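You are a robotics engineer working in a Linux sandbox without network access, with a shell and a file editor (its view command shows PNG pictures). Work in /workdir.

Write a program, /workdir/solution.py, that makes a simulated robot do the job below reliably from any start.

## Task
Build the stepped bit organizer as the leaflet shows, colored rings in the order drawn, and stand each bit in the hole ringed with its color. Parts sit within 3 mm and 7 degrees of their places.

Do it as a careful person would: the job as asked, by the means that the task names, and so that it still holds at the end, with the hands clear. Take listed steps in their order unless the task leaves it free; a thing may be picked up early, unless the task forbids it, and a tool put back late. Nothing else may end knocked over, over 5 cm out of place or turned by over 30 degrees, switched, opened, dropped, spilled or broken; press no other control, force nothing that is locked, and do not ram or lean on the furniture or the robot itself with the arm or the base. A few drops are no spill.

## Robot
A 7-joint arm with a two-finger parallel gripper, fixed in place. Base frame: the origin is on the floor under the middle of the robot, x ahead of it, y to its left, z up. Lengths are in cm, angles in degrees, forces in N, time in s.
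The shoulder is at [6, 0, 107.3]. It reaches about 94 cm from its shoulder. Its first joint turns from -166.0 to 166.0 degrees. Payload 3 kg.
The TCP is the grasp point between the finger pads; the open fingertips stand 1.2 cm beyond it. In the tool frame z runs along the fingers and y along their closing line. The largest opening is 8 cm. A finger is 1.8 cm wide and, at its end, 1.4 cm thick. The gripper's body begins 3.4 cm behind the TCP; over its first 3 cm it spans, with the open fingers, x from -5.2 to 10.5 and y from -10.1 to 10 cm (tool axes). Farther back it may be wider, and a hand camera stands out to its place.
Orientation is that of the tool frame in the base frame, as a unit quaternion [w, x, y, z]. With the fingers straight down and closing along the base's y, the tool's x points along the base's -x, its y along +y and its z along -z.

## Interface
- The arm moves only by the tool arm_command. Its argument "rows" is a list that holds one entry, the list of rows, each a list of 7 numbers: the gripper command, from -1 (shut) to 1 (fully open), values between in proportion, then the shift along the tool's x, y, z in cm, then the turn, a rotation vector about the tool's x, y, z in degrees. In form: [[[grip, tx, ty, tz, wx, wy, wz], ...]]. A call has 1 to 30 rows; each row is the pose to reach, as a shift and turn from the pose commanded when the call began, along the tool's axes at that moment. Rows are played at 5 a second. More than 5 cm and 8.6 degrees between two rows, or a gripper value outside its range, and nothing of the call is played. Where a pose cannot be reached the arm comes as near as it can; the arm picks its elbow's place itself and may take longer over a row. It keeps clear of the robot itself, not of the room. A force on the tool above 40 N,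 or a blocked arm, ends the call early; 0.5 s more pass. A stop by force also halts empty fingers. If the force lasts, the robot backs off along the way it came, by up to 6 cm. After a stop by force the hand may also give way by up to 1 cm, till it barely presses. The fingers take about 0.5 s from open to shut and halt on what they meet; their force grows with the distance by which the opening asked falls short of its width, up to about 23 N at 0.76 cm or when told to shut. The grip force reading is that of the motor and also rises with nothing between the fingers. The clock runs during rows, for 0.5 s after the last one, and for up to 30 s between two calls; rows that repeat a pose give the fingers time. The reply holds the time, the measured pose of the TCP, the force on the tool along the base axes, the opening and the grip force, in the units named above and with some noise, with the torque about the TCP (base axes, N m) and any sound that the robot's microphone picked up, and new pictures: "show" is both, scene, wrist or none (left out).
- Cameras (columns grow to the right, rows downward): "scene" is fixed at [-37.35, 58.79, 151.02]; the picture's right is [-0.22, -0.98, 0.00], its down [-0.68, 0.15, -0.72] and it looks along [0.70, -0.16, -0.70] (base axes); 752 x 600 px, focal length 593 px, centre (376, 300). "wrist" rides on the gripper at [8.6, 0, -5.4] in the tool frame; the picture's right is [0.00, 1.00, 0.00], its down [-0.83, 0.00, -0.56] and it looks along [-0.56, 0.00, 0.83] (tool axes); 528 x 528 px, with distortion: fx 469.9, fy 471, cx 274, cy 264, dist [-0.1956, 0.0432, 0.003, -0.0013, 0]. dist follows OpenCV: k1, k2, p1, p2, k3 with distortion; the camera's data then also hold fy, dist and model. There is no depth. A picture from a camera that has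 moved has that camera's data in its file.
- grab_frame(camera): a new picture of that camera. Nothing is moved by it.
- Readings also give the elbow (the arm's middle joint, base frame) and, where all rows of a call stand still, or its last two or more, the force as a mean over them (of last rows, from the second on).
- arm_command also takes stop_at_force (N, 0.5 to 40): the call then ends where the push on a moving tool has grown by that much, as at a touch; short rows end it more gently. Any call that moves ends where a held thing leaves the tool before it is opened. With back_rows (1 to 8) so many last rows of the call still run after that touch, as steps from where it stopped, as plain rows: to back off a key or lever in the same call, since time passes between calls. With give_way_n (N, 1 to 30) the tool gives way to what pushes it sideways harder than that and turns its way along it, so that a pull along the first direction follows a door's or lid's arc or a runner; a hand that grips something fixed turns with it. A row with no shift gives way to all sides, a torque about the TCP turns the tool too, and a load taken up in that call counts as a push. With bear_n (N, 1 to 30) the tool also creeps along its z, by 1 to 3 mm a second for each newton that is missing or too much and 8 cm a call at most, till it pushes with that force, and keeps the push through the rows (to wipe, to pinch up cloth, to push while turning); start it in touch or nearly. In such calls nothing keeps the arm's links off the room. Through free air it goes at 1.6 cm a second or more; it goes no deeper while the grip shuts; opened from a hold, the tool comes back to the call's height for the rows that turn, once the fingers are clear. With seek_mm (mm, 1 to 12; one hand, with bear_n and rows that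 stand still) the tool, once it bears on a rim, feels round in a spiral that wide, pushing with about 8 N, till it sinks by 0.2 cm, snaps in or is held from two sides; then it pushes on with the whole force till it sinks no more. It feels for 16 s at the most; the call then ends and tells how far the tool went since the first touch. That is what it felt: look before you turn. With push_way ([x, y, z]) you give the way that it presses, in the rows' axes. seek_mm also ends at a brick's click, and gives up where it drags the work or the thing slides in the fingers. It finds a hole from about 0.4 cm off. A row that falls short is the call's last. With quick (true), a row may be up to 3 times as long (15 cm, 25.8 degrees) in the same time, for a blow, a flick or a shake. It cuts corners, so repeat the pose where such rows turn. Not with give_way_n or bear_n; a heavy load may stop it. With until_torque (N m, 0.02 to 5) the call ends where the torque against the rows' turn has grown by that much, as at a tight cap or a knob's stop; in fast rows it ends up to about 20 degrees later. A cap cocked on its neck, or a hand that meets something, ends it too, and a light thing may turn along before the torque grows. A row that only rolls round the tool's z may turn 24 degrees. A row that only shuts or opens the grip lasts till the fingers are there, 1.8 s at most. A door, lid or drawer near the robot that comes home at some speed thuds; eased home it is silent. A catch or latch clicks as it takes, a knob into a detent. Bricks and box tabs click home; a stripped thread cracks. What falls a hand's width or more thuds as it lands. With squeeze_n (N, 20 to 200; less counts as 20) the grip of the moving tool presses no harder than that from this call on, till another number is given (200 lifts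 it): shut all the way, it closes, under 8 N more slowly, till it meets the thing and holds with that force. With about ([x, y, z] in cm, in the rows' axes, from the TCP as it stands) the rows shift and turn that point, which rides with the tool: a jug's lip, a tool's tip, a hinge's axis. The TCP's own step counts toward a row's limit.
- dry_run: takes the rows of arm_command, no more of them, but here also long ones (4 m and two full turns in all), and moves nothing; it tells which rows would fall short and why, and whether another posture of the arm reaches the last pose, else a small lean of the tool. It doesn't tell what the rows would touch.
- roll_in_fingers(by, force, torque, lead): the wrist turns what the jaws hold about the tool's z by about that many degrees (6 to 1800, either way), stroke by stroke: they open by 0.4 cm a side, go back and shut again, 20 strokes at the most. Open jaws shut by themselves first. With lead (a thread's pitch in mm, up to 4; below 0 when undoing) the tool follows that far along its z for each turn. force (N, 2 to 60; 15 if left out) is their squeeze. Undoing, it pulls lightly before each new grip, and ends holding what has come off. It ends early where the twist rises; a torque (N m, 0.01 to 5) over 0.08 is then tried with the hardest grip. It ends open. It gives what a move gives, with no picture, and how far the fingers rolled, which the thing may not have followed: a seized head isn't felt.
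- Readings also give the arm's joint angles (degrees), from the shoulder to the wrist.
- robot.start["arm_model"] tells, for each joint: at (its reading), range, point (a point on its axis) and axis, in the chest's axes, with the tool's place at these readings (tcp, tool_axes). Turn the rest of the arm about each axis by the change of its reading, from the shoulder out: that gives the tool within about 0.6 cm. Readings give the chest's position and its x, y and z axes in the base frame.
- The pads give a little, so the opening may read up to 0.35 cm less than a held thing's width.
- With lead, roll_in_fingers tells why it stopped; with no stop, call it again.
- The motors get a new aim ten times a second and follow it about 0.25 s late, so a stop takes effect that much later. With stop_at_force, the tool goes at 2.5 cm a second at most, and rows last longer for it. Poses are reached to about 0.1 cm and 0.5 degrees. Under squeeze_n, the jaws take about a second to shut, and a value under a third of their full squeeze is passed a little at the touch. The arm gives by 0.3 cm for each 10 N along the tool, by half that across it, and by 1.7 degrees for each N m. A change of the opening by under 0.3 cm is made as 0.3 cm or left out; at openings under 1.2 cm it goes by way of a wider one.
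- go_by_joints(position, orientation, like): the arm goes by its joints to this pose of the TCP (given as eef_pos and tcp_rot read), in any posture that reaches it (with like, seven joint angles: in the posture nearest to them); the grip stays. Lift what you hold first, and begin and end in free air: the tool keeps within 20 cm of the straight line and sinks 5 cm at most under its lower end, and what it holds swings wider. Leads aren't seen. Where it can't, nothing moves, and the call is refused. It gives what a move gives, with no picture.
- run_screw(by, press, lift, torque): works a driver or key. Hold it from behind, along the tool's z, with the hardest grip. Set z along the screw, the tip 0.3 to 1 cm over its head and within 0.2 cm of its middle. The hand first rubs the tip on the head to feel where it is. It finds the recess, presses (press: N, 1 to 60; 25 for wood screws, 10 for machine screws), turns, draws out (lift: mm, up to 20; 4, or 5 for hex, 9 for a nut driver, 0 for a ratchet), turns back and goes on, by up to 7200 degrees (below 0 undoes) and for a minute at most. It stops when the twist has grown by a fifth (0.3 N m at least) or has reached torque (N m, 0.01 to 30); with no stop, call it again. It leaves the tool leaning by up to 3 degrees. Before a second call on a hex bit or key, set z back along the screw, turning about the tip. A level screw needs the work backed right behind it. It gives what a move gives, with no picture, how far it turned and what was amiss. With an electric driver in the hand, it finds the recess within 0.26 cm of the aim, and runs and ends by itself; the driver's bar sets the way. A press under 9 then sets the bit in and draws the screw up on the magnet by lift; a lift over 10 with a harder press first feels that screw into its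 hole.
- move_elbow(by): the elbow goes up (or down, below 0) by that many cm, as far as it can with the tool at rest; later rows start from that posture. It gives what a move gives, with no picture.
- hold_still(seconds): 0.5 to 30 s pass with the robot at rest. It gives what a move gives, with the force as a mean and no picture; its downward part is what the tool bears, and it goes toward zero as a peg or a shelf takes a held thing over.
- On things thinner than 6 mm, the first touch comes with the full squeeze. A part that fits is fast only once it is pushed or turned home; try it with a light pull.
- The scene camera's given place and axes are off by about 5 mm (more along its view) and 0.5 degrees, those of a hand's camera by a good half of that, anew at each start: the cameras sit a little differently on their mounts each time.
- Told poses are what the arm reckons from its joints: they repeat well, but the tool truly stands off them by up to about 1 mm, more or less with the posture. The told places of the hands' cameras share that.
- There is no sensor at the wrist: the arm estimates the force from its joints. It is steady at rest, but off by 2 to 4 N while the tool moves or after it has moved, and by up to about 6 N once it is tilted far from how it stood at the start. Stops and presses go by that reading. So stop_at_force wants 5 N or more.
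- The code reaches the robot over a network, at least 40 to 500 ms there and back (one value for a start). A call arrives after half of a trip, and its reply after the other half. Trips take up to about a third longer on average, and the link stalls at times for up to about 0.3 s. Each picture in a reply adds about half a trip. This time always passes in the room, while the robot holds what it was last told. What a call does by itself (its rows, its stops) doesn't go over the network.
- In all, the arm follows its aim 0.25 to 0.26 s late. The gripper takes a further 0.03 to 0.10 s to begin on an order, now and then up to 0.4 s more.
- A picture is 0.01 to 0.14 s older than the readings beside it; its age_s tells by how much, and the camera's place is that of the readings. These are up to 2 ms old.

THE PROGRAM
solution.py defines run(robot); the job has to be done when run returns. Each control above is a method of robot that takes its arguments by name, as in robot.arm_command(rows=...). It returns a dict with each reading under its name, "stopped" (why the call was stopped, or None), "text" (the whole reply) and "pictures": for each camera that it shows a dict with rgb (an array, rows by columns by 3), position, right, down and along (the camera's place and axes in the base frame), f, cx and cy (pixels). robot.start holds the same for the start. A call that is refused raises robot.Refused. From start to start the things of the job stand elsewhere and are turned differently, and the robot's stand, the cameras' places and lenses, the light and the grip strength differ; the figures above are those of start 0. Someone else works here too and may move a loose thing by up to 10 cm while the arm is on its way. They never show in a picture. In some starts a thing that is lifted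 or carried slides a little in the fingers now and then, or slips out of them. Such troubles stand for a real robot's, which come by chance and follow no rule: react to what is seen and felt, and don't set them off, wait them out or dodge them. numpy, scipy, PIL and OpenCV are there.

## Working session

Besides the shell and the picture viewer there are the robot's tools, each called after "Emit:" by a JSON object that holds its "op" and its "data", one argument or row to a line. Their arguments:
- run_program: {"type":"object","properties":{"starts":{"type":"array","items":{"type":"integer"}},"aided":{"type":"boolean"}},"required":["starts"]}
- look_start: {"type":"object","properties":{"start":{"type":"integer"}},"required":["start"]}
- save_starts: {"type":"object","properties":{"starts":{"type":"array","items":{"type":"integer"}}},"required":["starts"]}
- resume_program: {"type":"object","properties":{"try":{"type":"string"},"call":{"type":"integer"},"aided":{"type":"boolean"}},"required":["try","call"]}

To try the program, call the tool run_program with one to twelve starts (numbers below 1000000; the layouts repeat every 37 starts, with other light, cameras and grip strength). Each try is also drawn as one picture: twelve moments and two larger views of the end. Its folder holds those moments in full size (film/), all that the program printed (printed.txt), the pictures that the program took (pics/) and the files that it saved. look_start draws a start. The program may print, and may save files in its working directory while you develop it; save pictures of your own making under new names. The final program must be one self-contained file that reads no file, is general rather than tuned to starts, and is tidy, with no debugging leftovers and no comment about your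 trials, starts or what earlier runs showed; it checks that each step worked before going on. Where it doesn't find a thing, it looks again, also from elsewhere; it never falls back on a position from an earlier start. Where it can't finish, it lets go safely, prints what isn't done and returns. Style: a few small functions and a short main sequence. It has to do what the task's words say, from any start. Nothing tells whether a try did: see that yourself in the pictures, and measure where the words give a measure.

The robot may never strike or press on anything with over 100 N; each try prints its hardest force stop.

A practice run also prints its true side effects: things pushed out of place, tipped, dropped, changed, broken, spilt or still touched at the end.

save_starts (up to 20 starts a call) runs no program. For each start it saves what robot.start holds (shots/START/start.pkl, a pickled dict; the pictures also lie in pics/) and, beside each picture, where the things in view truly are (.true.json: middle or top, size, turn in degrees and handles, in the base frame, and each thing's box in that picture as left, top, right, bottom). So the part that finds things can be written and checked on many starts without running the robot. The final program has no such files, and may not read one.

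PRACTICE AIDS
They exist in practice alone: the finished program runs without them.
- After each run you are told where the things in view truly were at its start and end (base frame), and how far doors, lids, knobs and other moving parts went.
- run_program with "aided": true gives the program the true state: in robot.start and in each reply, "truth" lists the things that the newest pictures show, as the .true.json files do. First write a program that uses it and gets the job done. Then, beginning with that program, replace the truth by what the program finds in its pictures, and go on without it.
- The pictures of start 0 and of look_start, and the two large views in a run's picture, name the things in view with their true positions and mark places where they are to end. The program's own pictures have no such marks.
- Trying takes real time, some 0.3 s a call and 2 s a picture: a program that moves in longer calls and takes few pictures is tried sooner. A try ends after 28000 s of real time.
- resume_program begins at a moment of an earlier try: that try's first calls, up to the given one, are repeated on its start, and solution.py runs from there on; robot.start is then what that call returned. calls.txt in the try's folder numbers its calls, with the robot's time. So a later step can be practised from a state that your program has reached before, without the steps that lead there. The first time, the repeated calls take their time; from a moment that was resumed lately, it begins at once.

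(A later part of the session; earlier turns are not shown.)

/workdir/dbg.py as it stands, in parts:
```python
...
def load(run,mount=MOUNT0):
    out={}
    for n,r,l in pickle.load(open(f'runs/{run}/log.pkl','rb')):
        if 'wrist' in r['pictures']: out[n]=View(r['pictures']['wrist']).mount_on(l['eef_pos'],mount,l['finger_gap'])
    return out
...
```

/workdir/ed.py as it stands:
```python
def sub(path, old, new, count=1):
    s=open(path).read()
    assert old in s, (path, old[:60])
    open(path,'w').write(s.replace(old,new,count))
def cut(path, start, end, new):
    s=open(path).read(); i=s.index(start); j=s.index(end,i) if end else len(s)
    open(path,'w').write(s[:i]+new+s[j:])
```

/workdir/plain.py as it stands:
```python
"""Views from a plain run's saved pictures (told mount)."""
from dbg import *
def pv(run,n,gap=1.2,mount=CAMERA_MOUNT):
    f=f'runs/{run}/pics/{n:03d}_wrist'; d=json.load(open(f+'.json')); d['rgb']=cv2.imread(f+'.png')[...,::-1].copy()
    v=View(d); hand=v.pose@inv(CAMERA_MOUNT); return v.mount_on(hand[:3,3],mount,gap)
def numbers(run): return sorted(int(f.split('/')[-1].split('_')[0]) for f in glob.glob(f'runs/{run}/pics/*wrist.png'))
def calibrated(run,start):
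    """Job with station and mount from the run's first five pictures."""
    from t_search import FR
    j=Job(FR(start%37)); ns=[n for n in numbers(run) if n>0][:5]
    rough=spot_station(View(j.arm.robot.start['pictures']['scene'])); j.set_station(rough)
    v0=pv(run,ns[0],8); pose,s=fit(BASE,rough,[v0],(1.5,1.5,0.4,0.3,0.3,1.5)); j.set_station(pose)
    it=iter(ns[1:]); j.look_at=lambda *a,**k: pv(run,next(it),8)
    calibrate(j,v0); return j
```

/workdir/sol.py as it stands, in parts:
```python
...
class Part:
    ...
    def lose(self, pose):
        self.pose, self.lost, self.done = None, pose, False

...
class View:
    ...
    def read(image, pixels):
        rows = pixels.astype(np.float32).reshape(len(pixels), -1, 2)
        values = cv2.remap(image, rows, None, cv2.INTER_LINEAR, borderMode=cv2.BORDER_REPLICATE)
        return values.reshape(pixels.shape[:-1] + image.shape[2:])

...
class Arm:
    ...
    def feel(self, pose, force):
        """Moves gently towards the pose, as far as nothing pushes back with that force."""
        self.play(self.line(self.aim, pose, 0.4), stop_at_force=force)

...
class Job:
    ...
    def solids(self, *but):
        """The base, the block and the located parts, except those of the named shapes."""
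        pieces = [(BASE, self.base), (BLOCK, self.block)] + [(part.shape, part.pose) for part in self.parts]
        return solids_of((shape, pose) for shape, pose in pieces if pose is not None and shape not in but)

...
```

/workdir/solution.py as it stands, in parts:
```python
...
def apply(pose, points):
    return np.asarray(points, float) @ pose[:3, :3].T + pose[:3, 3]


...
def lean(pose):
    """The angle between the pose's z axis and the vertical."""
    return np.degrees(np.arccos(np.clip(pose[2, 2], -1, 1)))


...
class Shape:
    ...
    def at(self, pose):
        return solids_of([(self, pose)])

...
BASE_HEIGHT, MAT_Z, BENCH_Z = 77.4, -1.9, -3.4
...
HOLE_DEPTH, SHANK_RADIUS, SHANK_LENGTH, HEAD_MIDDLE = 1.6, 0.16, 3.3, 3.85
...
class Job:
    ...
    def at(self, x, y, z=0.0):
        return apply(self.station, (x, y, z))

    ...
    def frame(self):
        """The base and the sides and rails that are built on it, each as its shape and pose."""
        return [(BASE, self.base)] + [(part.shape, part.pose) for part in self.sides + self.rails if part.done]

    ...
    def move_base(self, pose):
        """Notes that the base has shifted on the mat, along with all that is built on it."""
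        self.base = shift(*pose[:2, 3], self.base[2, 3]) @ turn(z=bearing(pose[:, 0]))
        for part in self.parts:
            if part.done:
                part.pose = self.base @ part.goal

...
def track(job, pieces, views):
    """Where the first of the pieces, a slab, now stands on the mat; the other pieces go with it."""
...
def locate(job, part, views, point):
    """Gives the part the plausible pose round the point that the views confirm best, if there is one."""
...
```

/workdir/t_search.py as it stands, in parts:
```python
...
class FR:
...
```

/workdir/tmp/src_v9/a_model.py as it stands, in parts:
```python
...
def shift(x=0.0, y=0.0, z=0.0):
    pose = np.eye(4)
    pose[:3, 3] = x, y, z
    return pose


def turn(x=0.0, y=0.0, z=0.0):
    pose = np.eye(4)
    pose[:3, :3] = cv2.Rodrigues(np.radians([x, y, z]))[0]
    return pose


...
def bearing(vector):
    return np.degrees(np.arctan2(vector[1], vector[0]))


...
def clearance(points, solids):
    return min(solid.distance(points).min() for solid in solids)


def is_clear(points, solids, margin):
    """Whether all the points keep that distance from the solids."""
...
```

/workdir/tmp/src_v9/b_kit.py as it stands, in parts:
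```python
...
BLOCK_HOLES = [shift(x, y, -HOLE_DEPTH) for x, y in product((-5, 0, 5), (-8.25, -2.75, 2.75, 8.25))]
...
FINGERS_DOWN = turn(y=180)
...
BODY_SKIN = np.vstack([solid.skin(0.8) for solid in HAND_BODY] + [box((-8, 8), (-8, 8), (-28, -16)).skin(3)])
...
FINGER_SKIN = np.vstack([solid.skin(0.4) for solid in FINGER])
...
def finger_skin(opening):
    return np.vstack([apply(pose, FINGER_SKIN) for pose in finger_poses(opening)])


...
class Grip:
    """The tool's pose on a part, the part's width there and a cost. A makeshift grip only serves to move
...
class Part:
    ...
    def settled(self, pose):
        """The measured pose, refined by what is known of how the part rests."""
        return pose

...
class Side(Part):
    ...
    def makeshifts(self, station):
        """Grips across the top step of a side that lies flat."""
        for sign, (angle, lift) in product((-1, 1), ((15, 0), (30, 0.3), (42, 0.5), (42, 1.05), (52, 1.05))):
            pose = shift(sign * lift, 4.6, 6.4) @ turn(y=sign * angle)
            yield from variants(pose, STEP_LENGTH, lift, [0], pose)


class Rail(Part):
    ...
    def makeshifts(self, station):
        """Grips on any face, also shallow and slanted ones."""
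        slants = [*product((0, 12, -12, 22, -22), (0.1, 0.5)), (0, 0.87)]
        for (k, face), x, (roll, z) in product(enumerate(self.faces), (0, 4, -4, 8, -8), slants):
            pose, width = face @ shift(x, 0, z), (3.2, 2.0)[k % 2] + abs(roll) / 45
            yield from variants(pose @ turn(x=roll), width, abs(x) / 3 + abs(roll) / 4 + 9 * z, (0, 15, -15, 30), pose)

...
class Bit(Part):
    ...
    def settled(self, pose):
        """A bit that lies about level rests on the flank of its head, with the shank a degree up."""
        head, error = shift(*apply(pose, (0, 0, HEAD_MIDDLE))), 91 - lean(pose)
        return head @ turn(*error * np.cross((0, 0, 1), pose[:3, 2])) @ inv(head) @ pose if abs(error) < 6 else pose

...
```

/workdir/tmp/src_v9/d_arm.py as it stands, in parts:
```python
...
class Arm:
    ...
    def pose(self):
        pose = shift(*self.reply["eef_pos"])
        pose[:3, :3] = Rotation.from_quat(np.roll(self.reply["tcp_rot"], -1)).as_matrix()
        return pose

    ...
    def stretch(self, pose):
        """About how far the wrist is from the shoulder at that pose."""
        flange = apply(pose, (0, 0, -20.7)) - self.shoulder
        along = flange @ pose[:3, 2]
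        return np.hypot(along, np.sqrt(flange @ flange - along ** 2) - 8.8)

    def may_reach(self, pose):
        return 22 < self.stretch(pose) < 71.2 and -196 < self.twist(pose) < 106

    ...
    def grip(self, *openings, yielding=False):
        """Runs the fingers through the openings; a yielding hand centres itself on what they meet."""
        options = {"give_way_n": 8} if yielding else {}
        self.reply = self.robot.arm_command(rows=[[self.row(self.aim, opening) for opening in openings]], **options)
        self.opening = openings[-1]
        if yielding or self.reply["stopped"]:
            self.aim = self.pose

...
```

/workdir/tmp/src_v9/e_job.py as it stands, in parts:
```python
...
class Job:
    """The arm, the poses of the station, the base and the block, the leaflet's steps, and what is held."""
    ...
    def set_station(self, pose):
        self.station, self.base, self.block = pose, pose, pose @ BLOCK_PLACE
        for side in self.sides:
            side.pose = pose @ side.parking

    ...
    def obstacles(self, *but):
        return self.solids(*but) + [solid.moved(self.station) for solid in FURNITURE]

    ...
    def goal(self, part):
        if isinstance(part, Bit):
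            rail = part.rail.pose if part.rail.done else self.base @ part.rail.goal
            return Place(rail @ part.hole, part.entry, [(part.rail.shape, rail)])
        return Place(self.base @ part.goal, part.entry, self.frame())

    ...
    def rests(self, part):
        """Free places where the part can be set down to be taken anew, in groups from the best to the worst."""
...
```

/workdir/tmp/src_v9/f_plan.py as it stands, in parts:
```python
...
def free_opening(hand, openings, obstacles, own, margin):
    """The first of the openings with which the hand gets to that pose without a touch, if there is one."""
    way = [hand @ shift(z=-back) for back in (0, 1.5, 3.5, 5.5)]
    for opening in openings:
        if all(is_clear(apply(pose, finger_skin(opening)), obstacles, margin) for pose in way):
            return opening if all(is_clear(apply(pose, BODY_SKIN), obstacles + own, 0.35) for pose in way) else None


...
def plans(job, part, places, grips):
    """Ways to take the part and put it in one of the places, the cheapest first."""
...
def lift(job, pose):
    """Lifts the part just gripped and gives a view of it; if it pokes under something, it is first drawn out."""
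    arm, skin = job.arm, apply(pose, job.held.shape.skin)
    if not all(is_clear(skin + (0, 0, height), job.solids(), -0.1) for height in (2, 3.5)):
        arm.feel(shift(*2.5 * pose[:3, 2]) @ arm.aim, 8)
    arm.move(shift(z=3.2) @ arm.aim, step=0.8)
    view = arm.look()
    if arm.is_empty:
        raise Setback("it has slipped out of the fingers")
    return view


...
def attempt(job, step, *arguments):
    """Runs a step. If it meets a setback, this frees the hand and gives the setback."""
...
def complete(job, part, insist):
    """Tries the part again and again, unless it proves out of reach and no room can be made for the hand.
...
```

View /workdir/tmp/m.png

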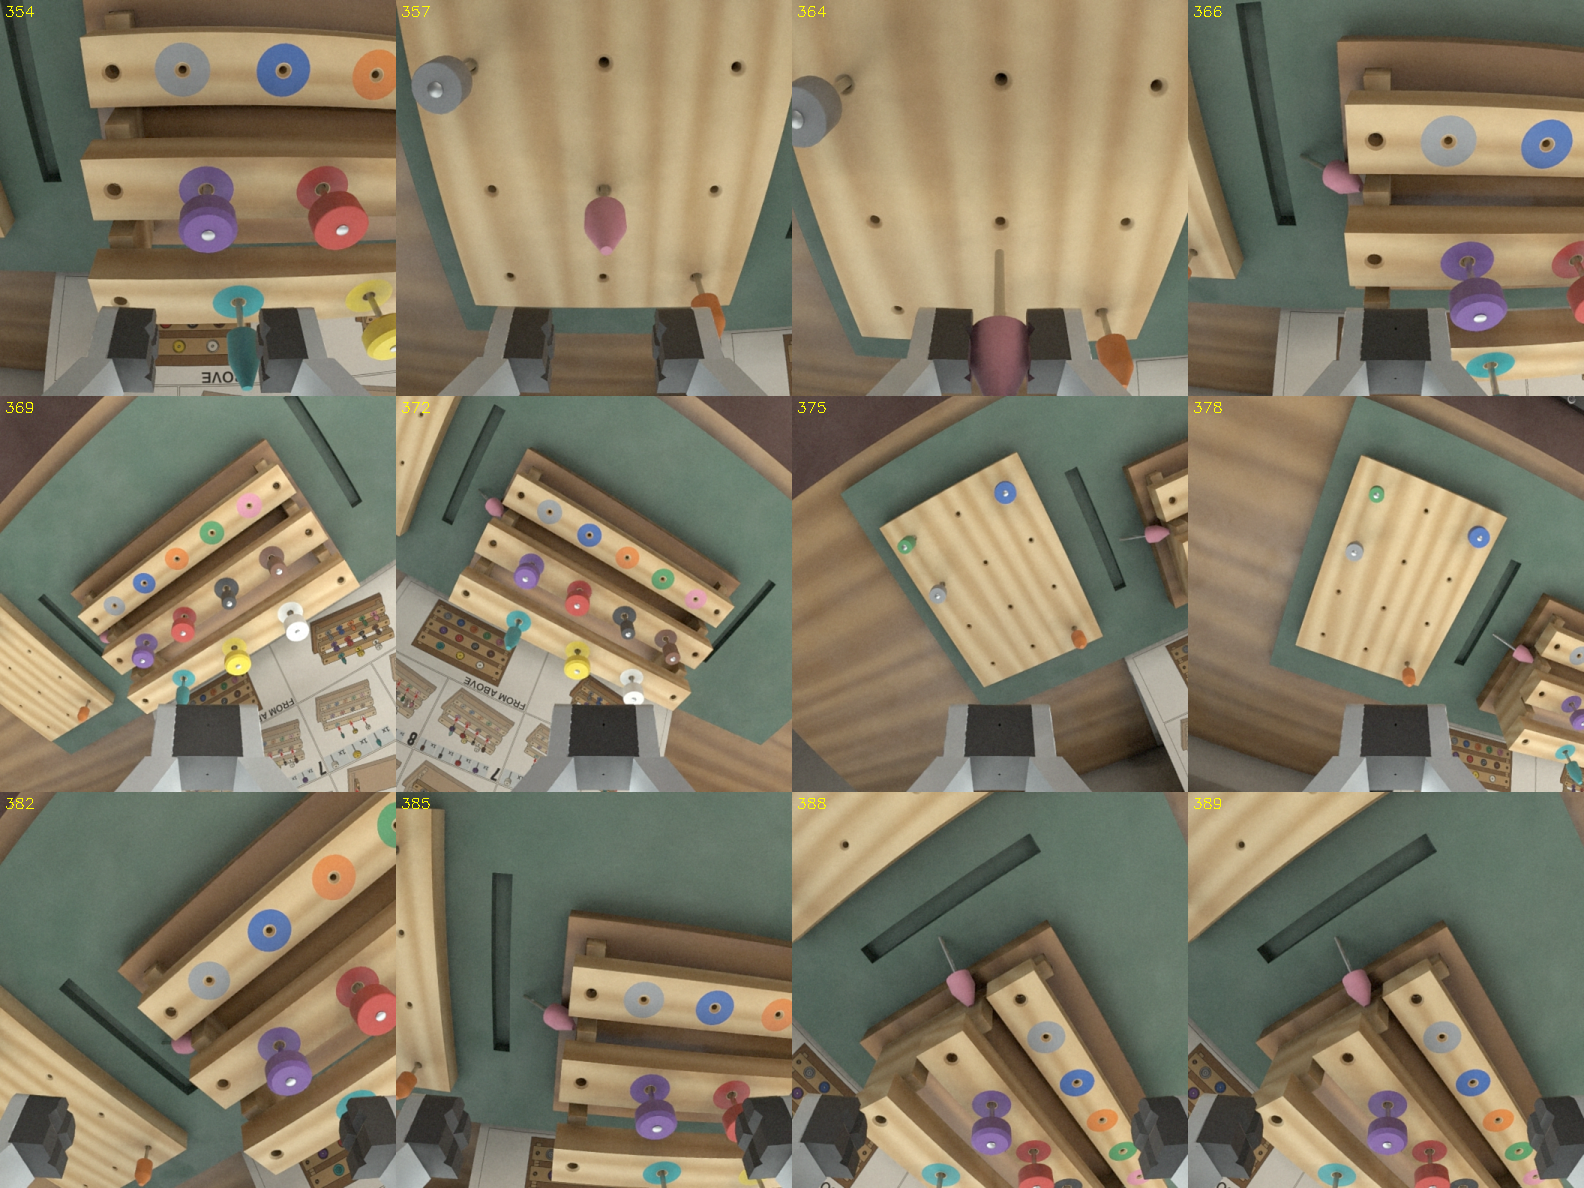

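```bash
cd /workdir && cat devtail.py stop_hook.py build.sh dbg.py; sed -n 1,40p t_search.py; cat t_room.py; cat sab3.py; cat notes.txt | head -60
```

```text
# ===== development only =====
import pickle as _pickle, time as _time, traceback as _tb
np.set_printoptions(precision=2, suppress=True, linewidth=200)
_LOG, _VIEWS, _JOB = [], [], []
def _fmt(a):
    if isinstance(a, np.ndarray) and a.shape == (4, 4): return str(to_vector(a).round(2))
    if isinstance(a, (float, np.floating)): return f"{a:.2f}"
    return str(a)
def note(*a):
    t = _JOB[0].arm.reply.get("time_s", 0) if _JOB else 0
    if a and a[0] in ("take", "SETBACK") and _JOB: a = (*a, "J", np.round(_JOB[0].arm.reply["joint angles"]).astype(int), "sag", _JOB[0].arm.sag)
    _LOG.append(f"{t:.0f}s v{len(_VIEWS)-1} " + " ".join(_fmt(x) for x in a))
    if _JOB: open("notes.txt", "a").write(_LOG[-1] + "\n")
_look = Arm.look
def _look2(self):
    v = _look(self); j = _JOB[0]
    _VIEWS.append(dict(pic=self.reply["pictures"]["wrist"], eef=self.reply["eef_pos"], gap=self.gap, mount=self.mount, t=self.reply["time_s"],
                       station=j.station, held=j.held and j.held.name, hold=j.hold, poses={p.name: p.pose for p in j.parts}, truth=self.reply.get("truth")))
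    return v
Arm.look = _look2
_play = Arm.play
def _play2(self, poses, **o):
    r = _play(self, poses, **o)
    if r and not o: note("STOP", r, self.reply["ft_force"])
    return r
Arm.play = _play2
_grip = Arm.grip
def _grip2(self, *a, **o):
    before = self.pose; _grip(self, *a, **o)
    if o or self.reply["stopped"]: note("GRIP", self.reply["stopped"], inv(before) @ self.pose, self.reply["ft_force"], self.gap)
Arm.grip = _grip2
_init = Job.__init__
def _init2(self, robot):
    _init(self, robot); _JOB[:] = [self]
Job.__init__ = _init2
_run = run
def run(robot):
    t = _time.process_time(); _LOG.clear(); _VIEWS.clear()
    try:
        _run(robot)
    except Exception:
        note("CRASH", _tb.format_exc()); print(_tb.format_exc()[-600:])
    note("cpu", _time.process_time() - t)
    for v in _VIEWS:
        v["pic"] = dict(v["pic"], rgb=cv2.imencode(".jpg", v["pic"]["rgb"], [cv2.IMWRITE_JPEG_QUALITY, 97, cv2.IMWRITE_JPEG_SAMPLING_FACTOR, cv2.IMWRITE_JPEG_SAMPLING_FACTOR_444])[1])
    _pickle.dump(_VIEWS, open("views.pkl", "wb"))

_note0 = note
_SB = []
def note(*a):
    _note0(*a)
    if a and a[0] == "SETBACK":
        _SB.append(1)
        if len(_SB) >= 3: raise RuntimeError("stop")
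#!/bin/bash
cd /workdir; cat src/[a-z]_*.py devtail.py > sol.py; cp sol.py solution.py; python -c "import sol"
import pickle,json,time,sys
import sol
from sol import *
from tools_montage import montage
np.set_printoptions(precision=3,suppress=True,linewidth=200)
def image(v,g=0.65):
    return (255*np.clip(v.light,0,1)**(g/2.2)).astype(np.uint8)[...,::-1].copy()
def draw(v,items,others=(),scale=1,im=None):
    im=image(v) if im is None else im
    if scale!=1: im=cv2.resize(im,None,fx=scale,fy=scale,interpolation=cv2.INTER_CUBIC)
    for k,(shape,pose) in enumerate(items):
        t=Trace((shape,pose),v,lambda view,x: inv(view.pose),np.zeros(1),others)
        for p in t.pixels: cv2.circle(im,tuple(int(round(16*((q+.5)*scale-.5))) for q in p),12,[(0,255,0),(255,255,0),(0,255,255),(255,0,255)][k%4],-1,cv2.LINE_AA,4)
    return im
MOUNT0=CAMERA_MOUNT@from_vector([-0.135,0.19,0.68,-0.13,-0.16,0.08])
S0=shift(43.55,46.4,77.4)@turn(z=-45)@shift(0,3)
def load(run,mount=MOUNT0):
    out={}
    for n,r,l in pickle.load(open(f'runs/{run}/log.pkl','rb')):
        if 'wrist' in r['pictures']: out[n]=View(r['pictures']['wrist']).mount_on(l['eef_pos'],mount,l['finger_gap'])
    return out
import glob
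class FakeRobot:
    def __init__(s): s.start=pickle.load(open('/workdir/shots/0/start.pkl','rb'))
PARTS={p.name:p for p in Job(FakeRobot()).parts}
def rundir(run): return glob.glob(f'/workdir/runs/{run:03d}_*')[0] if isinstance(run,int) else run
def views(run):
    L=pickle.load(open(rundir(run)+'/views.pkl','rb')); return L
def getview(d,mount=None):
    v=View(dict(d['pic'],rgb=cv2.imdecode(d['pic']['rgb'],1))).mount_on(d['eef'],d['mount'] if mount is None else mount,d['gap']); v.d=d; return v
def overlay(L,i,scale=1):
    """view i with the state as it stood at the next picture (so after this one's fit)"""
    v=getview(L[i]); n=L[min(i+1,len(L)-1)]; items=[(PARTS[k].shape,p) for k,p in L[i]['poses'].items() if p is not None]
    held=[]
    if L[i]['held']: held=[(PARTS[L[i]['held']].shape,v.hand@(n['hold'] if n['held']==L[i]['held'] else L[i]['hold']))]
    solids=[s for sh,p in held for s in sh.at(p)]
    im=draw(v,held,scale=scale); 
    for sh,p in items:
        t=Trace((sh,p),v,lambda view,x: inv(view.pose),np.zeros(1),solids)
        for q in t.pixels: cv2.circle(im,tuple(int(round(16*((a+.5)*scale-.5))) for a in q),10,(255,255,0),-1,cv2.LINE_AA,4)
    return im
if __name__=='__main__':
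    L=views(int(sys.argv[1])); idx=[int(a) for a in sys.argv[2:]]
    montage([overlay(L,i) for i in idx],'/workdir/tmp/m.png',min(4,len(idx)),0.8 if len(idx)>3 else 1,labels=idx)
from dbg import *
class FR:
    def __init__(s,i): s.start=pickle.load(open(f'/workdir/shots/{i}/start.pkl','rb'))
    def dry_run(s,rows): return {}
def state(run,k,i=0):
    j=Job(FR(i)); L=views(run); d=L[k]; j.set_station(d['station'])
    for p in j.parts: p.pose=d['poses'][p.name]
    return j,L
if __name__=='__main__':
  for run,i in (('runs/013_start5',5),('runs/013_start2',2),('runs/013_start16',16)):
    j,L=state(run,7,i); V=[getview(L[k]) for k in (7,8)]
    for p in j.rails+j.sides[:1]:
        p.pose=None
        for a in p.lies:
            t=time.time(); o=j.solids()
            g=[x for v in V for x in spot_part(p,a,v,j.station@shift(-36,-3,MAT_Z-0.5),o,2)]; t1=time.time()
            s,pose=best_fit(p,g,V,(0.5,0.5,0.6,6,2,1.5),o)
            print(p.name,to_vector(a)[3:],len(g),round(s,2),None if pose is None else to_vector(inv(j.station)@pose).round(1),round(t1-t,1),round(time.time()-t1,1))
            if s>0.72: p.pose=pose; break
from t_search import *
j,L=state('runs/023_start19',20,19)
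print([p.name for p in j.parts if p.pose is None])
for p in j.sides+j.rails: p.pose=j.base@p.goal; p.done=True
start={b.name:b.pose for b in j.bits}
skin=np.vstack([BODY_SKIN,finger_skin(3)])
for stage in (0,5,11):
    for i,b in enumerate(j.bits): b.pose=None if i==stage else j.base@b.goal if i<stage else start[b.name]
    ob=j.obstacles(); print('stage',stage,' rows y=6..-10, columns x=15..21: number of feasible headings of the closing line (of 12)')
    for y in range(6,-11,-2):
        row=[]
        for x in (14.8,15.5,16.5,17.5,18.5,20,21.3):
            ok=set()
            for yaw,pitch,roll in product(range(0,360,15),(0,10,-10,20,-20,30,-30,45,-45),(0,10,-10)):
                if yaw%180 in ok: continue
                R=turn(z=yaw)@turn(y=pitch)@turn(x=roll)@FINGERS_DOWN
                low=apply(R,finger_skin(3))[:,2].min()
                h=j.station@shift(x,y,MAT_Z+0.2-low)@R
                if j.arm.may_reach(h) and clearance(apply(h,BODY_SKIN),ob)>0.35 and clearance(apply(h,finger_skin(3)),ob)>0.1: ok.add(yaw%180)
            row.append(''.join('#' if a%180 in ok else '.' for a in range(-90,90,15)))
        print(f'{y:3d}',' '.join(row))


# ===== test hook: frame parts are gripped off centre, or let go over the organizer =====
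_s3 = {"mode": "MODE", "seen": set()}
def _rng(job):
    if "rng" not in _s3: _s3["rng"] = np.random.default_rng(int(job.arm.robot.start["pictures"]["scene"]["rgb"].sum()))
    return _s3["rng"]
_grasp0 = grasp
def grasp(job, part, plan):
    if _s3["mode"] == "offset" and isinstance(part, Rail) and part.name not in _s3["seen"]:
        _s3["seen"].add(part.name); pitch = LEAFLET[part.name][0]
        x = _rng(job).choice([1.2, 1.7, 3, pitch, pitch]) * _rng(job).choice([-1, 1])
        blind = _rng(job).random() < 0.4
        part.was_set_back = bool(blind)
        print("HOOK offset", part.name, x, "blind" if blind else ""); note("HOOK offset", x, blind)
        moved = plan._replace(source=plan.source @ shift(x))
        if not job.arm.reaches([moved.source @ plan.grip.pose]): moved = plan._replace(source=plan.source @ shift(-x))
        job.arm.move(moved.source @ plan.grip.pose @ STANDOFF)
        return _grasp0(job, part, moved)
    return _grasp0(job, part, plan)
_line_up0 = line_up
def line_up(job, place):
    part, arm = job.held, job.arm
    if _s3["mode"] == "drop" and part.name not in _s3["seen"] and _rng(job).random() < 0.6:
        _s3["seen"].add(part.name); r = _rng(job)
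        off = shift(r.uniform(-7, 3), r.uniform(-2.5, 2.5), place.entry + r.uniform(2.5, 4)) @ turn(z=r.uniform(-12, 12))
        if isinstance(part, Side): off = shift(-np.sign(part.goal[0, 3]) * r.uniform(-2, 6), r.uniform(-1, 1), 3.5)
        job.travel(place.pose @ off @ inv(job.hold))
        arm.grip(arm.gap + 1.5, arm.gap + 1.5); arm.move(shift(z=5) @ arm.aim); arm.grip(0, 0, 0)
        print("HOOK drop", part.name); note("HOOK drop", off)
        raise Setback("dropped on purpose")
    _s3["seen"].add(part.name)
    return _line_up0(job, place)
_build0 = build
def build(job):
    job.steps = job.steps[:4]
    _build0(job)
0s v-1 place [-0.01 -0.01  0.01  0.    0.   -0.01] 0.86
0s v-1 place [-0.03 -0.02  0.01 -0.   -0.    0.01] 0.86
0s v-1 place [-0.04  0.03  0.03 -0.01  0.   -0.1 ] 0.50
0s v-1 place [-0.01 -0.01  0.06 -0.01 -0.   -0.02] 0.65
0s v-1 place [ 0.02 -0.01  0.06 -0.   -0.01 -0.01] 0.73
0s v-1 place [-0.04  0.01  0.01  0.01  0.01 -0.05] 0.93
0s v-1 place [-0.05 -0.    0.   -0.   -0.   -0.03] 0.96
0s v-1 place [-0.02 -0.29 -0.    0.   -0.    0.28] 0.95
0s v-1 place [ 0.03 -0.2  -0.02 -0.01  0.01  0.24] 0.55
0s v-1 place [-0.03 -0.01 -0.01  0.    0.   -0.05] 0.66
0s v-1 place [ 0.  0.  0. -0. -0. -0.] 0.94
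0s v-1 place [-0.01  0.    0.01  0.    0.01  0.02] 0.94
0s v-1 place [ 0.02  0.07  0.   -0.01 -0.01  0.2 ] 0.62
0s v-1 place [ 0.07  0.1  -0.01 -0.01  0.    0.15] 0.66
0s v-1 place [ 0.04  0.09 -0.02 -0.02  0.    0.07] 0.71
0s v-1 locate white bit 0.62 [ 11.44   1.01   7.15 -48.99 -52.64 -82.99]
0s v-1 locate teal bit 0.61 [ 29.71  -4.86   0.72 -58.04 -75.01 -58.95]
0s v-1 locate brown bit 0.54 [ 31.03   6.06   1.09 -79.38 -99.78 -47.18]
0s v-1 locate black bit 0.57 [ 15.97 -14.25  -1.42 -61.96 -70.72 -64.49]
0s v-1 locate green bit 0.66 [ 25.02 -10.14   0.81 -63.77 -73.31 -62.99]
0s v-1 locate grey bit 0.50 None
0s v-1 locate pink bit 0.51 [  15.34   -3.72   -0.45 -115.68  -37.89  -98.15]
0s v-1 locate white bit 0.64 [  20.93    0.57    1.11 -107.43  -33.83 -107.22]
0s v-1 locate teal bit 0.64 [ 29.72  -4.84   0.72 -58.15 -75.13 -58.67]
0s v-1 locate brown bit 0.56 [ 31.03   6.02   1.06 -78.99 -99.19 -47.66]
0s v-1 locate black bit 0.57 [ 15.81 -14.3   -1.13 -66.49 -72.81 -64.45]
0s v-1 locate green bit 0.67 [ 25.02 -10.14   0.81 -63.94 -73.44 -62.89]
0s v-1 locate grey bit 0.52 [ 36.31  -6.77   0.93 -58.02 -76.47 -57.4 ]
0s v-1 locate pink bit 0.53 [  15.42   -3.71   -0.35 -118.12  -43.29  -96.3 ]
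0s v-1 track [-0.01 -0.01  0.    0.   -0.   -0.05] 0.85
0s v-1 track [ 0.05  0.22 -0.   -0.    0.   -1.36] 0.13
0s v-1 track 0 0 [-0.01 -0.01  0.    0.   -0.   -0.05] 0.85
0s v-1 track 0 0 [-1.6   0.47  0.   -0.    0.   -5.19] 0.18
0s v-1 track -3 0 [-1.71  0.5   0.    0.    0.   -5.18] 0.22
0s v-1 track 0 -3 [ 1.12  0.24  0.    0.    0.   -5.15] 0.20
0s v-1 track 0 3 [-4.42  6.42  0.   -0.   -0.   -5.11] 0.67
0s v-1 track 0 0 [ 0.03 -0.01 -0.    0.    0.   -0.01] 0.78
0s v-1 track 0 0 [-0.12 -1.17  0.   -0.    0.    4.06] 0.25
0s v-1 track -3 0 [-3.22 -1.4   0.   -0.   -0.    3.42] 0.21
0s v-1 track 0 -3 [ 4.1  -0.88 -0.    0.   -0.    3.98] 0.55
0s v-1 place [ 0.   -0.    0.02 -0.   -0.   -0.  ] 0.96
0s v-1 place [ 0.01 -0.01  0.01  0.    0.01 -0.01] 0.87
0s v-1 place [-0.01  0.01  0.   -0.   -0.   -0.01] 0.63
0s v-1 place [-0.02  0.01  0.01 -0.   -0.01  0.07] 0.83
0s v-1 place [ 0.03  0.02  0.04 -0.01 -0.   -0.06] 0.87
0s v-1 place [-0.03 -0.04  0.07  0.    0.   -0.1 ] 0.90
0s v-1 place [-0.01 -0.03  0.07 -0.    0.    0.03] 0.89
0s v-1 place [ 0.05  0.06  0.07 -0.    0.    0.02] 0.90
0s v-1 place [-0.05  0.    0.07 -0.    0.   -0.02] 0.93
0s v-1 track 0 0 [-0.02  0.    0.01  0.   -0.   -0.06] 0.84
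0s v-1 track 0 0 [-0.81  2.92 -0.   -0.    0.   -5.08] 0.19
0s v-1 track -3 0 [-1.8   0.56 -0.   -0.   -0.   -4.96] 0.17
0s v-1 track 0 -3 [ 1.43  0.23  0.   -0.   -0.   -5.47] 0.16
0s v-1 track 0 3 [-4.44  6.43  0.01 -0.   -0.   -5.08] 0.66
0s v-1 track 0 0 [ 0.04  0.   -0.    0.   -0.    0.  ] 0.87
0s v-1 track 0 0 [-0.09 -1.17  0.   -0.    0.    4.04] 0.22
0s v-1 track -3 0 [-4.3  -5.31 -0.   -0.   -0.    3.99] 0.36
0s v-1 track 0 -3 [ 4.11 -0.9  -0.    0.   -0.    3.99] 0.55
0s v-1 track 0 3 [-3.95  3.36  0.   -0.   -0.   -2.94] 0.13
0s v-1 track 3 0 [ 3.85  2.98 -0.    0.    0.    3.97] 0.42
```

```bash
cd /workdir && ./build.sh && cp tmp/solution_039.py solution.py && cat > t_178.py <<'E'
from plain import *
run='039_start178'
j=calibrated(run,178)
for p in j.sides+j.rails+j.bits[:7]: p.pose=j.base@p.goal; p.done=True
V=[pv(run,n,0,j.arm.mount) for n in (369,372)]
j.move_base(track(j,j.frame(),V))
V=[pv(run,n,8,j.arm.mount) for n in (382,385,388)]
b=j.bits[7]; print(b.name)
locate(j,b,V,j.at(14,-2,MAT_Z))
P=inv(j.station)@b.pose
print('tip',P[:3,3],'head',apply(P,(0,0,HEAD_MIDDLE)),'lean',lean(P),'mid',apply(b.pose,(0,0,2.75)))
pickle.dump((j.station,j.base,b.pose,j.arm.mount),open('tmp/s178.pkl','wb'))
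E
python3 t_178.py; grep -rh "GRIP" runs/*/notes.txt | awk '{print $NF}' | sort -n | head -40 | tr '\n' ' '; cat sab.py; cat sab2.py
```

```text
pink bit
tip [16.563 -1.329 -1.677] head [13.863 -1.478  1.064] lean 44.62204688496537 mid [65.681 33.563 77.683]
0.00 0.00 0.00 1.15 1.15 1.15 1.15 1.15 1.15 1.15 1.15 1.15 1.15 1.15 1.15 1.15 1.15 1.15 1.15 1.15 1.15 1.15 1.15 1.16 1.16 1.16 1.16 1.16 1.16 1.16 1.16 1.16 1.16 1.16 1.16 1.16 1.16 1.16 1.16 1.16 

# ===== test hook: bits are let go on their way, to practise the recovery =====
_sab = {"mode": "MODE", "count": COUNT}
_play0 = Arm.play
def _play3(self, poses, **o):
    job = _JOB[0]
    if "rng" not in _sab:
        _sab["rng"] = np.random.default_rng(int(self.robot.start["pictures"]["scene"]["rgb"].sum()))
        _sab["drops"] = set(_sab["rng"].choice([b.name for b in job.bits], _sab["count"], replace=False))
    if job.held is not None and job.held.name in _sab["drops"] and len(poses) > 10 and not o:
        _sab["drops"].remove(job.held.name); k = int(_sab["rng"].integers(5, min(12, len(poses) - 4)))
        rows = [self.row(p, 0 if i < k else self.gap + 1.2) for i, p in enumerate(poses[:k + 3])]
        self.reply = self.robot.arm_command(rows=[rows]); self.aim = poses[k + 2]; self.grip(0, 0, 0)
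        return "dropped on purpose"
    return _play0(self, poses, **o)
Arm.play = _play3

if _sab["mode"] == "survey":
    _install = install
    def install(job, part):
        if part in job.bits and part.pose is None and part.lost is not None:
            last = np.r_[part.lost[:2, 3], BASE_HEIGHT + MAT_Z]; job.arm.opening = 8
            views = [job.look_at(last, part.sight, side, 64) for side in (-40, 40)]
            locate(job, part, views, last)
            note("CASE", part.name, [t for t in (job.arm.reply.get("truth") or []) if t.get("name", "").startswith(part.colour)])
            part.done, part.pose = True, job.goal(part).pose
            return
        _install(job, part)
    def review(job): pass


# ===== test hook: every bit is laid on the mat first, to practise taking lying bits =====
_install = install
def install(job, part):
    if part in job.bits and not hasattr(part, "laid") and part.pose is not None:
        part.laid = True
        return put(job, take(job, part, [(job.rests(part)[1], part.grips)]))
    _install(job, part)
```

```bash
cd /workdir && cat > t_178b.py <<'E'
from t_search import *
from collections import Counter
j=Job(FR(178%37)); st,base,pose,mount=pickle.load(open('tmp/s178.pkl','rb')); j.set_station(st); j.base=base
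for p in j.sides+j.rails+j.bits: p.pose=j.base@p.goal; p.done=True
b=j.bits[7]; b.pose=pose; b.done=False
ob=j.obstacles(b.shape); own=b.shape.at(pose)
def why(g):
    h=pose@g.pose
    if not j.arm.may_reach(h): return 'reach'
    if not is_clear(apply(h,finger_skin(g.width+.2)),ob,.05): return 'fingers'
    if not is_clear(apply(h,BODY_SKIN),ob,.35): return 'body'
    if not is_clear(apply(h,BODY_SKIN),own,.35): return 'own'
    if not free_opening(h,[g.width+.2],ob,own,.05): return 'way'
    return 'ok'
print(Counter(why(g) for g in b.makeshifts(j.station)))
skin=apply(pose,b.shape.skin)
for along in (3.85,3.4,2.6,2.0,1.4):
    a=apply(pose,(0,0,along)); res=Counter(); oks=[]
    for heading,pitch,aside,depth in product(np.arange(0,360,15),(0,15,-15,30,-30,45),(0,.5,-.5),(0.8,.5,.3,.12)):
        hand=shift(*a)@turn(z=bearing(st[:,0])+heading)@shift(aside)@turn(y=pitch)@FINGERS_DOWN
        hand[2,3]+=a[2]-depth-apply(hand,FINGER_SKIN)[:,2].min()
        x,y,z=apply(inv(hand),skin).T; between=y[(abs(x)<1.2)&(z<1.5)]
        g=Grip(inv(pose)@hand@shift(y=(between.min()+between.max())/2),np.ptp(between),0)
        w=why(g); res[w]+=1
        if w=='ok': oks.append((int(heading),pitch,aside,depth,round(g.width,2),round(j.arm.stretch(pose@g.pose),1)))
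    print(along,res); print('   ',oks[:14])
E
python3 t_178b.py
```

```text
Counter({'fingers': 1041, 'reach': 243, 'body': 12})
3.85 Counter({'fingers': 1386, 'reach': 326, 'body': 16})
    []
3.4 Counter({'fingers': 1347, 'reach': 332, 'body': 27, 'ok': 22})
    [(0, 15, 0.5, 0.5, np.float64(1.6), np.float64(61.8)), (0, 15, 0.5, 0.3, np.float64(1.6), np.float64(61.8)), (0, 15, 0.5, 0.12, np.float64(1.6), np.float64(61.7)), (0, 30, 0.5, 0.8, np.float64(1.6), np.float64(64.0)), (0, 30, 0.5, 0.5, np.float64(1.6), np.float64(63.9)), (0, 30, 0.5, 0.3, np.float64(1.6), np.float64(63.9)), (0, 30, 0.5, 0.12, np.float64(1.6), np.float64(63.9)), (0, 45, 0.5, 0.8, np.float64(1.6), np.float64(66.4)), (0, 45, 0.5, 0.5, np.float64(1.6), np.float64(66.4)), (0, 45, 0.5, 0.3, np.float64(1.6), np.float64(66.4)), (0, 45, 0.5, 0.12, np.float64(1.6), np.float64(66.3)), (15, 45, 0.5, 0.5, np.float64(1.67), np.float64(70.1)), (15, 45, 0.5, 0.3, np.float64(1.67), np.float64(70.0)), (15, 45, 0.5, 0.12, np.float64(1.67), np.float64(70.0))]
2.6 Counter({'fingers': 1281, 'reach': 340, 'body': 66, 'ok': 41})
    [(0, 30, 0, 0.8, np.float64(1.58), np.float64(64.1)), (0, 30, 0, 0.5, np.float64(1.6), np.float64(64.0)), (0, 30, 0, 0.3, np.float64(1.6), np.float64(64.0)), (0, 30, 0, 0.12, np.float64(1.6), np.float64(64.0)), (0, 30, 0.5, 0.8, np.float64(1.56), np.float64(64.3)), (0, 30, 0.5, 0.5, np.float64(1.58), np.float64(64.2)), (0, 30, 0.5, 0.3, np.float64(1.58), np.float64(64.2)), (0, 30, 0.5, 0.12, np.float64(1.58), np.float64(64.2)), (0, 30, -0.5, 0.3, np.float64(1.6), np.float64(63.8)), (0, 45, 0, 0.8, np.float64(1.6), np.float64(66.6)), (0, 45, 0, 0.5, np.float64(1.6), np.float64(66.5)), (0, 45, 0, 0.3, np.float64(1.6), np.float64(66.5)), (0, 45, 0, 0.12, np.float64(1.6), np.float64(66.4)), (0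, 45, 0.5, 0.8, np.float64(1.58), np.float64(66.8))]
2.0 Counter({'fingers': 1260, 'reach': 344, 'body': 94, 'ok': 30})
    [(0, 30, 0, 0.5, np.float64(1.56), np.float64(64.3)), (0, 30, 0, 0.3, np.float64(1.58), np.float64(64.2)), (0, 30, 0, 0.12, np.float64(1.58), np.float64(64.2)), (0, 30, 0.5, 0.8, np.float64(0.83), np.float64(64.4)), (0, 30, 0.5, 0.5, np.float64(1.51), np.float64(64.5)), (0, 30, 0.5, 0.3, np.float64(1.56), np.float64(64.4)), (0, 30, 0.5, 0.12, np.float64(1.56), np.float64(64.4)), (0, 30, -0.5, 0.3, np.float64(1.6), np.float64(64.0)), (0, 30, -0.5, 0.12, np.float64(1.6), np.float64(64.0)), (0, 45, 0, 0.5, np.float64(1.58), np.float64(66.8)), (0, 45, 0, 0.3, np.float64(1.58), np.float64(66.7)), (0, 45, 0, 0.12, np.float64(1.58), np.float64(66.7)), (0, 45, 0.5, 0.12, np.float64(1.58), np.float64(66.9)), (0, 45, -0.5, 0.3, np.float64(1.6), np.float64(66.5))]
1.4 Counter({'fingers': 1147, 'reach': 368, 'body': 193, 'ok': 20})
    [(0, 30, 0, 0.8, np.float64(0.32), np.float64(64.6)), (0, 30, 0, 0.5, np.float64(0.83), np.float64(64.4)), (0, 30, 0, 0.3, np.float64(1.35), np.float64(64.4)), (0, 30, 0, 0.12, np.float64(1.56), np.float64(64.4)), (0, 30, 0.5, 0.8, np.float64(0.3), np.float64(64.8)), (0, 30, 0.5, 0.5, np.float64(0.32), np.float64(64.8)), (0, 30, 0.5, 0.3, np.float64(0.32), np.float64(64.7)), (0, 30, 0.5, 0.12, np.float64(0.3), np.float64(64.7)), (0, 30, -0.5, 0.12, np.float64(1.58), np.float64(64.2)), (0, 45, -0.5, 0.12, np.float64(1.58), np.float64(66.8)), (15, 30, 0, 0.12, np.float64(1.54), np.float64(67.1)), (15, 30, 0.5, 0.8, np.float64(0.51), np.float64(67.3)), (15, 30, 0.5, 0.5, np.float64(0.53), np.float64(67.3)), (15, 30, 0.5, 0.3, np.float64(0.53), np.float64(67.3))]
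```

```bash
cd /workdir && cat ed.py && grep -n "def makeshifts" -A14 src/b_kit.py | tail -16 && cat > t_fallen.py <<'E'
"""Share of synthetic fallen poses for which a plan exists: old makeshifts against the present ones."""
from t_search import *
from multiprocessing import Pool
from collections import defaultdict
sol.note=lambda *a:None
def old(self, station):
    head, skin = apply(self.pose, (0, 0, HEAD_MIDDLE)), apply(self.pose, self.shape.skin)
    for heading, pitch, aside, depth in product(bearing(station[:, 0]) + np.arange(0, 360, 15),(0, 15, -15, 30, -30, 45), (0, 0.5, -0.5), (0.5, 0.3, 0.12)):
        hand = shift(*head) @ turn(z=heading) @ shift(aside) @ turn(y=pitch) @ FINGERS_DOWN
        hand[2, 3] += head[2] - depth - apply(hand, FINGER_SKIN)[:, 2].min()
        x, y, z = apply(inv(hand), skin).T
        between = y[(np.abs(x) < 1.2) & (z < 1.5)]
        pose = inv(self.pose) @ hand @ shift(y=(between.min() + between.max()) / 2)
        skew = abs(np.sin(2 * np.arcsin(np.clip(pose[2, 1], -1, 1))))
        yield Grip(pose, np.ptp(between), 3 * skew + np.ptp(between) / 4 + 3 * abs(aside) - 6 * depth, pose)
STATIONS=[(59.9,41.5),(63.3,37.9),(49.3,38),(49.3,45),(56.3,37.9),(45.7,41.5),(56.3,30.8),(56.4,45),(52.8,48.4)]
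def case(seed):
    r=np.random.default_rng(seed); j=Job(FR(0)); j.set_station(shift(*STATIONS[r.integers(9)],77.4)@turn(z=-45))
    k=int(r.integers(12)); holes=r.permutation(12)
    for p in j.sides+j.rails+j.bits[:k]: p.pose=j.base@p.goal; p.done=True
    for i,p in enumerate(j.bits):
        if i>k: p.pose=j.block@BLOCK_HOLES[holes[i]]
    b=j.bits[k]; ob=j.obstacles(); fine=np.vstack([s.skin(.3) for s in b.shape.solids]); com=np.array([0,0,3.4])
    def rest(xy,head,tilt):
        R=turn(z=head)@turn(y=tilt)@shift(*-com); lo,hi=-2,14
        z=12.
        while z>-3:
            c=clearance(apply(j.station@shift(*xy,z)@R,fine),ob)
            if c<0.02: break
            z-=max(c,0.02)
        return z,j.station@shift(*xy,z)@R
    region=['gap','gap','block','front'][seed%4]
    xy={'gap':(r.uniform(13.9,22),r.uniform(-8,6)),'block':(r.uniform(22,37),r.uniform(-13,7)),'front':(r.uniform(-10,14),r.uniform(-11,-7.5))}[region]
    h=r.uniform(0,360); z,pose=min((rest(xy,h,t) for t in range(40,150,5)),key=lambda e:e[0]); b.pose=pose
    out=[]
    for f in (old,Bit.makeshifts):
        t=time.time(); m=list(f(b,j.station)); ok=None
        for places in [[j.goal(b)],*j.rests(b)]:
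            if places:
                ok=next(plans(j,b,places,b.grips if places[0].entry else b.grips+m),None)
                if ok: break
        kind='none' if ok is None else 'plain' if not ok.grip.is_makeshift else 'shank' if ok.grip.width<.8 else 'long' if ok.grip.width>3 else 'head'
        out.append((kind,round(time.time()-t,1)))
    return region,b.colour,np.round(xy,1).tolist(),round(z,1),round(h),round(lean(pose)),out
if __name__=='__main__':
    with Pool(8) as p: R=p.map(case,range(int(sys.argv[1])))
    from collections import Counter
    for reg in ('gap','block','front'):
        for k in (0,1): print(reg,('old','new')[k],dict(Counter(r[-1][k][0] for r in R if r[0]==reg)))
    for r in R:
        if r[-1][1][0]=='none': print(r)
E
nproc
```

```text
def sub(path, old, new, count=1):
    s=open(path).read()
    assert old in s, (path, old[:60])
    open(path,'w').write(s.replace(old,new,count))
def cut(path, start, end, new):
    s=open(path).read(); i=s.index(start); j=s.index(end,i) if end else len(s)
    open(path,'w').write(s[:i]+new+s[j:])
--
231:    def makeshifts(self, station):
232-        """Grips from above and all round on a fallen bit; the jaws straddle whatever of it lies between them."""
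233-        head, skin = apply(self.pose, (0, 0, HEAD_MIDDLE)), apply(self.pose, self.shape.skin)
234-        for heading, pitch, aside, depth in product(bearing(station[:, 0]) + np.arange(0, 360, 15),
235-                                                    (0, 15, -15, 30, -30, 45), (0, 0.5, -0.5), (0.5, 0.3, 0.12)):
236-            hand = shift(*head) @ turn(z=heading) @ shift(aside) @ turn(y=pitch) @ FINGERS_DOWN
237-            hand[2, 3] += head[2] - depth - apply(hand, FINGER_SKIN)[:, 2].min()
238-            x, y, z = apply(inv(hand), skin).T
239-            between = y[(np.abs(x) < 1.2) & (z < 1.5)]
240-            pose = inv(self.pose) @ hand @ shift(y=(between.min() + between.max()) / 2)
241-            skew = abs(np.sin(2 * np.arcsin(np.clip(pose[2, 1], -1, 1))))
242-            yield Grip(pose, np.ptp(between), 3 * skew + np.ptp(between) / 4 + 3 * abs(aside) - 6 * depth, pose)
243-
244-    def settled(self, pose):
245-        """A bit that lies about level rests on the flank of its head, with the shank a degree up."""
2
```

```bash
cd /workdir && python3 - <<'E'
from ed import *
cut('src/b_kit.py','''    def makeshifts(self, station):
        """Grips from above and all round on a fallen bit''','''    def settled(self, pose):
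        """A bit that lies about level''','''    def makeshifts(self, station):
        """Grips from above and all round on a fallen bit, with its head or its shank at some spot of the pads.
        The jaws straddle whatever of it lies between them."""
        bites = [(HEAD_MIDDLE, aside, ahead) for aside in (0, 0.5, -0.5) for ahead in (0.7, 0.9, 1.08)]
        bites += [(along, 0, ahead) for along in (1.8, 0.8) for ahead in (0.7, 0.95)]
        for heading, pitch in product(bearing(station[:, 0]) + np.arange(0, 360, 15), (0, 15, -15, 30, -30, 45)):
            attitude = inv(shift(*-self.pose[:3, 3]) @ self.pose) @ turn(z=heading) @ turn(y=pitch) @ FINGERS_DOWN
            skew = abs(np.sin(2 * np.arcsin(np.clip(attitude[2, 1], -1, 1))))
            for along, aside, ahead in bites if abs(attitude[2, 1]) < 0.3 else bites[:9]:
                hand = shift(z=along) @ attitude @ shift(aside, 0, -ahead)
                x, y, z = apply(inv(hand), self.shape.skin).T
                between = y[(np.abs(x) < 1.2) & (z < 1.5)]
                pose, width = hand @ shift(y=(between.min() + between.max()) / 2), np.ptp(between)
                yield Grip(pose, width, 3 * (skew + abs(aside)) + width / 4 + 6 * ahead - 1.5 * along, pose)

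''')
E
./build.sh; cp tmp/solution_039.py solution.py; sed -i 's/Pool(8)/Pool(2)/' t_fallen.py; time python3 t_178b.py | head -1; export OMP_NUM_THREADS=1 OPENBLAS_NUM_THREADS=1; time timeout 560 python3 t_fallen.py 100
```

```text
Counter({'fingers': 1084, 'reach': 265, 'body': 70, 'ok': 21})
gap old {'head': 29, 'long': 7, 'plain': 11, 'none': 3}
gap new {'shank': 4, 'head': 25, 'long': 10, 'plain': 11}
block old {'long': 2, 'plain': 16, 'head': 7}
block new {'long': 2, 'plain': 16, 'head': 7}
front old {'head': 11, 'long': 12, 'plain': 2}
front new {'head': 12, 'long': 11, 'plain': 2}
real	0m4.674s
user	0m4.640s
sys	0m0.041s

real	1m46.131s
user	3m10.220s
sys	0m0.169s
```

```bash
cd /workdir && grep -n "def lift(job" -A14 src/f_plan.py && python3 - <<'E'
from ed import *
sub('src/f_plan.py','''    arm, skin = job.arm, apply(pose, job.held.shape.skin)
    if not all(is_clear(skin + (0, 0, height), job.solids(), -0.1) for height in (2, 3.5)):
''','''    arm, skin, solids = job.arm, apply(pose, job.held.shape.skin), job.solids()
    if not all(is_clear(skin + (0, 0, height), solids, -0.1) for height in (2, 3.5)):
        ways = [np.r_[way[:2], max(way[2], 0)] * 2.5 for way in (pose[:3, 2], -pose[:3, 2], -arm.aim[:3, 2])]
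        way = max(ways, key=lambda way: sum(clearance(skin + way + (0, 0, z), solids) for z in (0, 2, 3.5)))
''')
sub('src/f_plan.py','arm.feel(shift(*2.5 * pose[:3, 2]) @ arm.aim, 8)','arm.feel(shift(*way) @ arm.aim, 8)')
E
grep -n "def lift(job" -A14 src/f_plan.py; ./build.sh; python3 - <<'E'
import pickle,numpy as np
st,base,pose,mount=pickle.load(open('/workdir/tmp/s178.pkl','rb'))
h=f'''

# ===== test hook: goes on from the end of an earlier try =====
def _run(robot):
    job = Job(robot)
    job.set_station(np.array({st.tolist()})); job.arm.mount = np.array({mount.tolist()})
    for p in job.parts: p.pose, p.done = job.base @ p.goal, True
    bit = job.bits[7]; bit.lose(np.array({pose.tolist()}))
    attempt(job, survey_base)
    complete(job, bit, True)
    attempt(job, review); attempt(job, withdraw)
    print([p.name for p in job.parts if not p.done])
'''
open('/workdir/h178.py','w').write(h)
open('/workdir/solution.py','w').write(open('/workdir/sol.py').read()+h)
E
```

```text
114:def lift(job, pose):
115-    """Lifts the part just gripped and gives a view of it; if it pokes under something, it is first drawn out."""
116-    arm, skin = job.arm, apply(pose, job.held.shape.skin)
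117-    if not all(is_clear(skin + (0, 0, height), job.solids(), -0.1) for height in (2, 3.5)):
118-        arm.feel(shift(*2.5 * pose[:3, 2]) @ arm.aim, 8)
119-    arm.move(shift(z=3.2) @ arm.aim, step=0.8)
120-    view = arm.look()
121-    if arm.is_empty:
122-        raise Setback("it has slipped out of the fingers")
123-    return view
124-
125-
126-def check_rings(job, view):
127-    """A rail's edges look alike all along it. If the wrong rings show, it is set back to be located anew."""
128-    rail = job.held
114:def lift(job, pose):
115-    """Lifts the part just gripped and gives a view of it; if it pokes under something, it is first drawn out."""
116-    arm, skin, solids = job.arm, apply(pose, job.held.shape.skin), job.solids()
117-    if not all(is_clear(skin + (0, 0, height), solids, -0.1) for height in (2, 3.5)):
118-        ways = [np.r_[way[:2], max(way[2], 0)] * 2.5 for way in (pose[:3, 2], -pose[:3, 2], -arm.aim[:3, 2])]
119-        way = max(ways, key=lambda way: sum(clearance(skin + way + (0, 0, z), solids) for z in (0, 2, 3.5)))
120-        arm.feel(shift(*way) @ arm.aim, 8)
121-    arm.move(shift(z=3.2) @ arm.aim, step=0.8)
122-    view = arm.look()
123-    if arm.is_empty:
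124-        raise Setback("it has slipped out of the fingers")
125-    return view
126-
127-
128-def check_rings(job, view):
```

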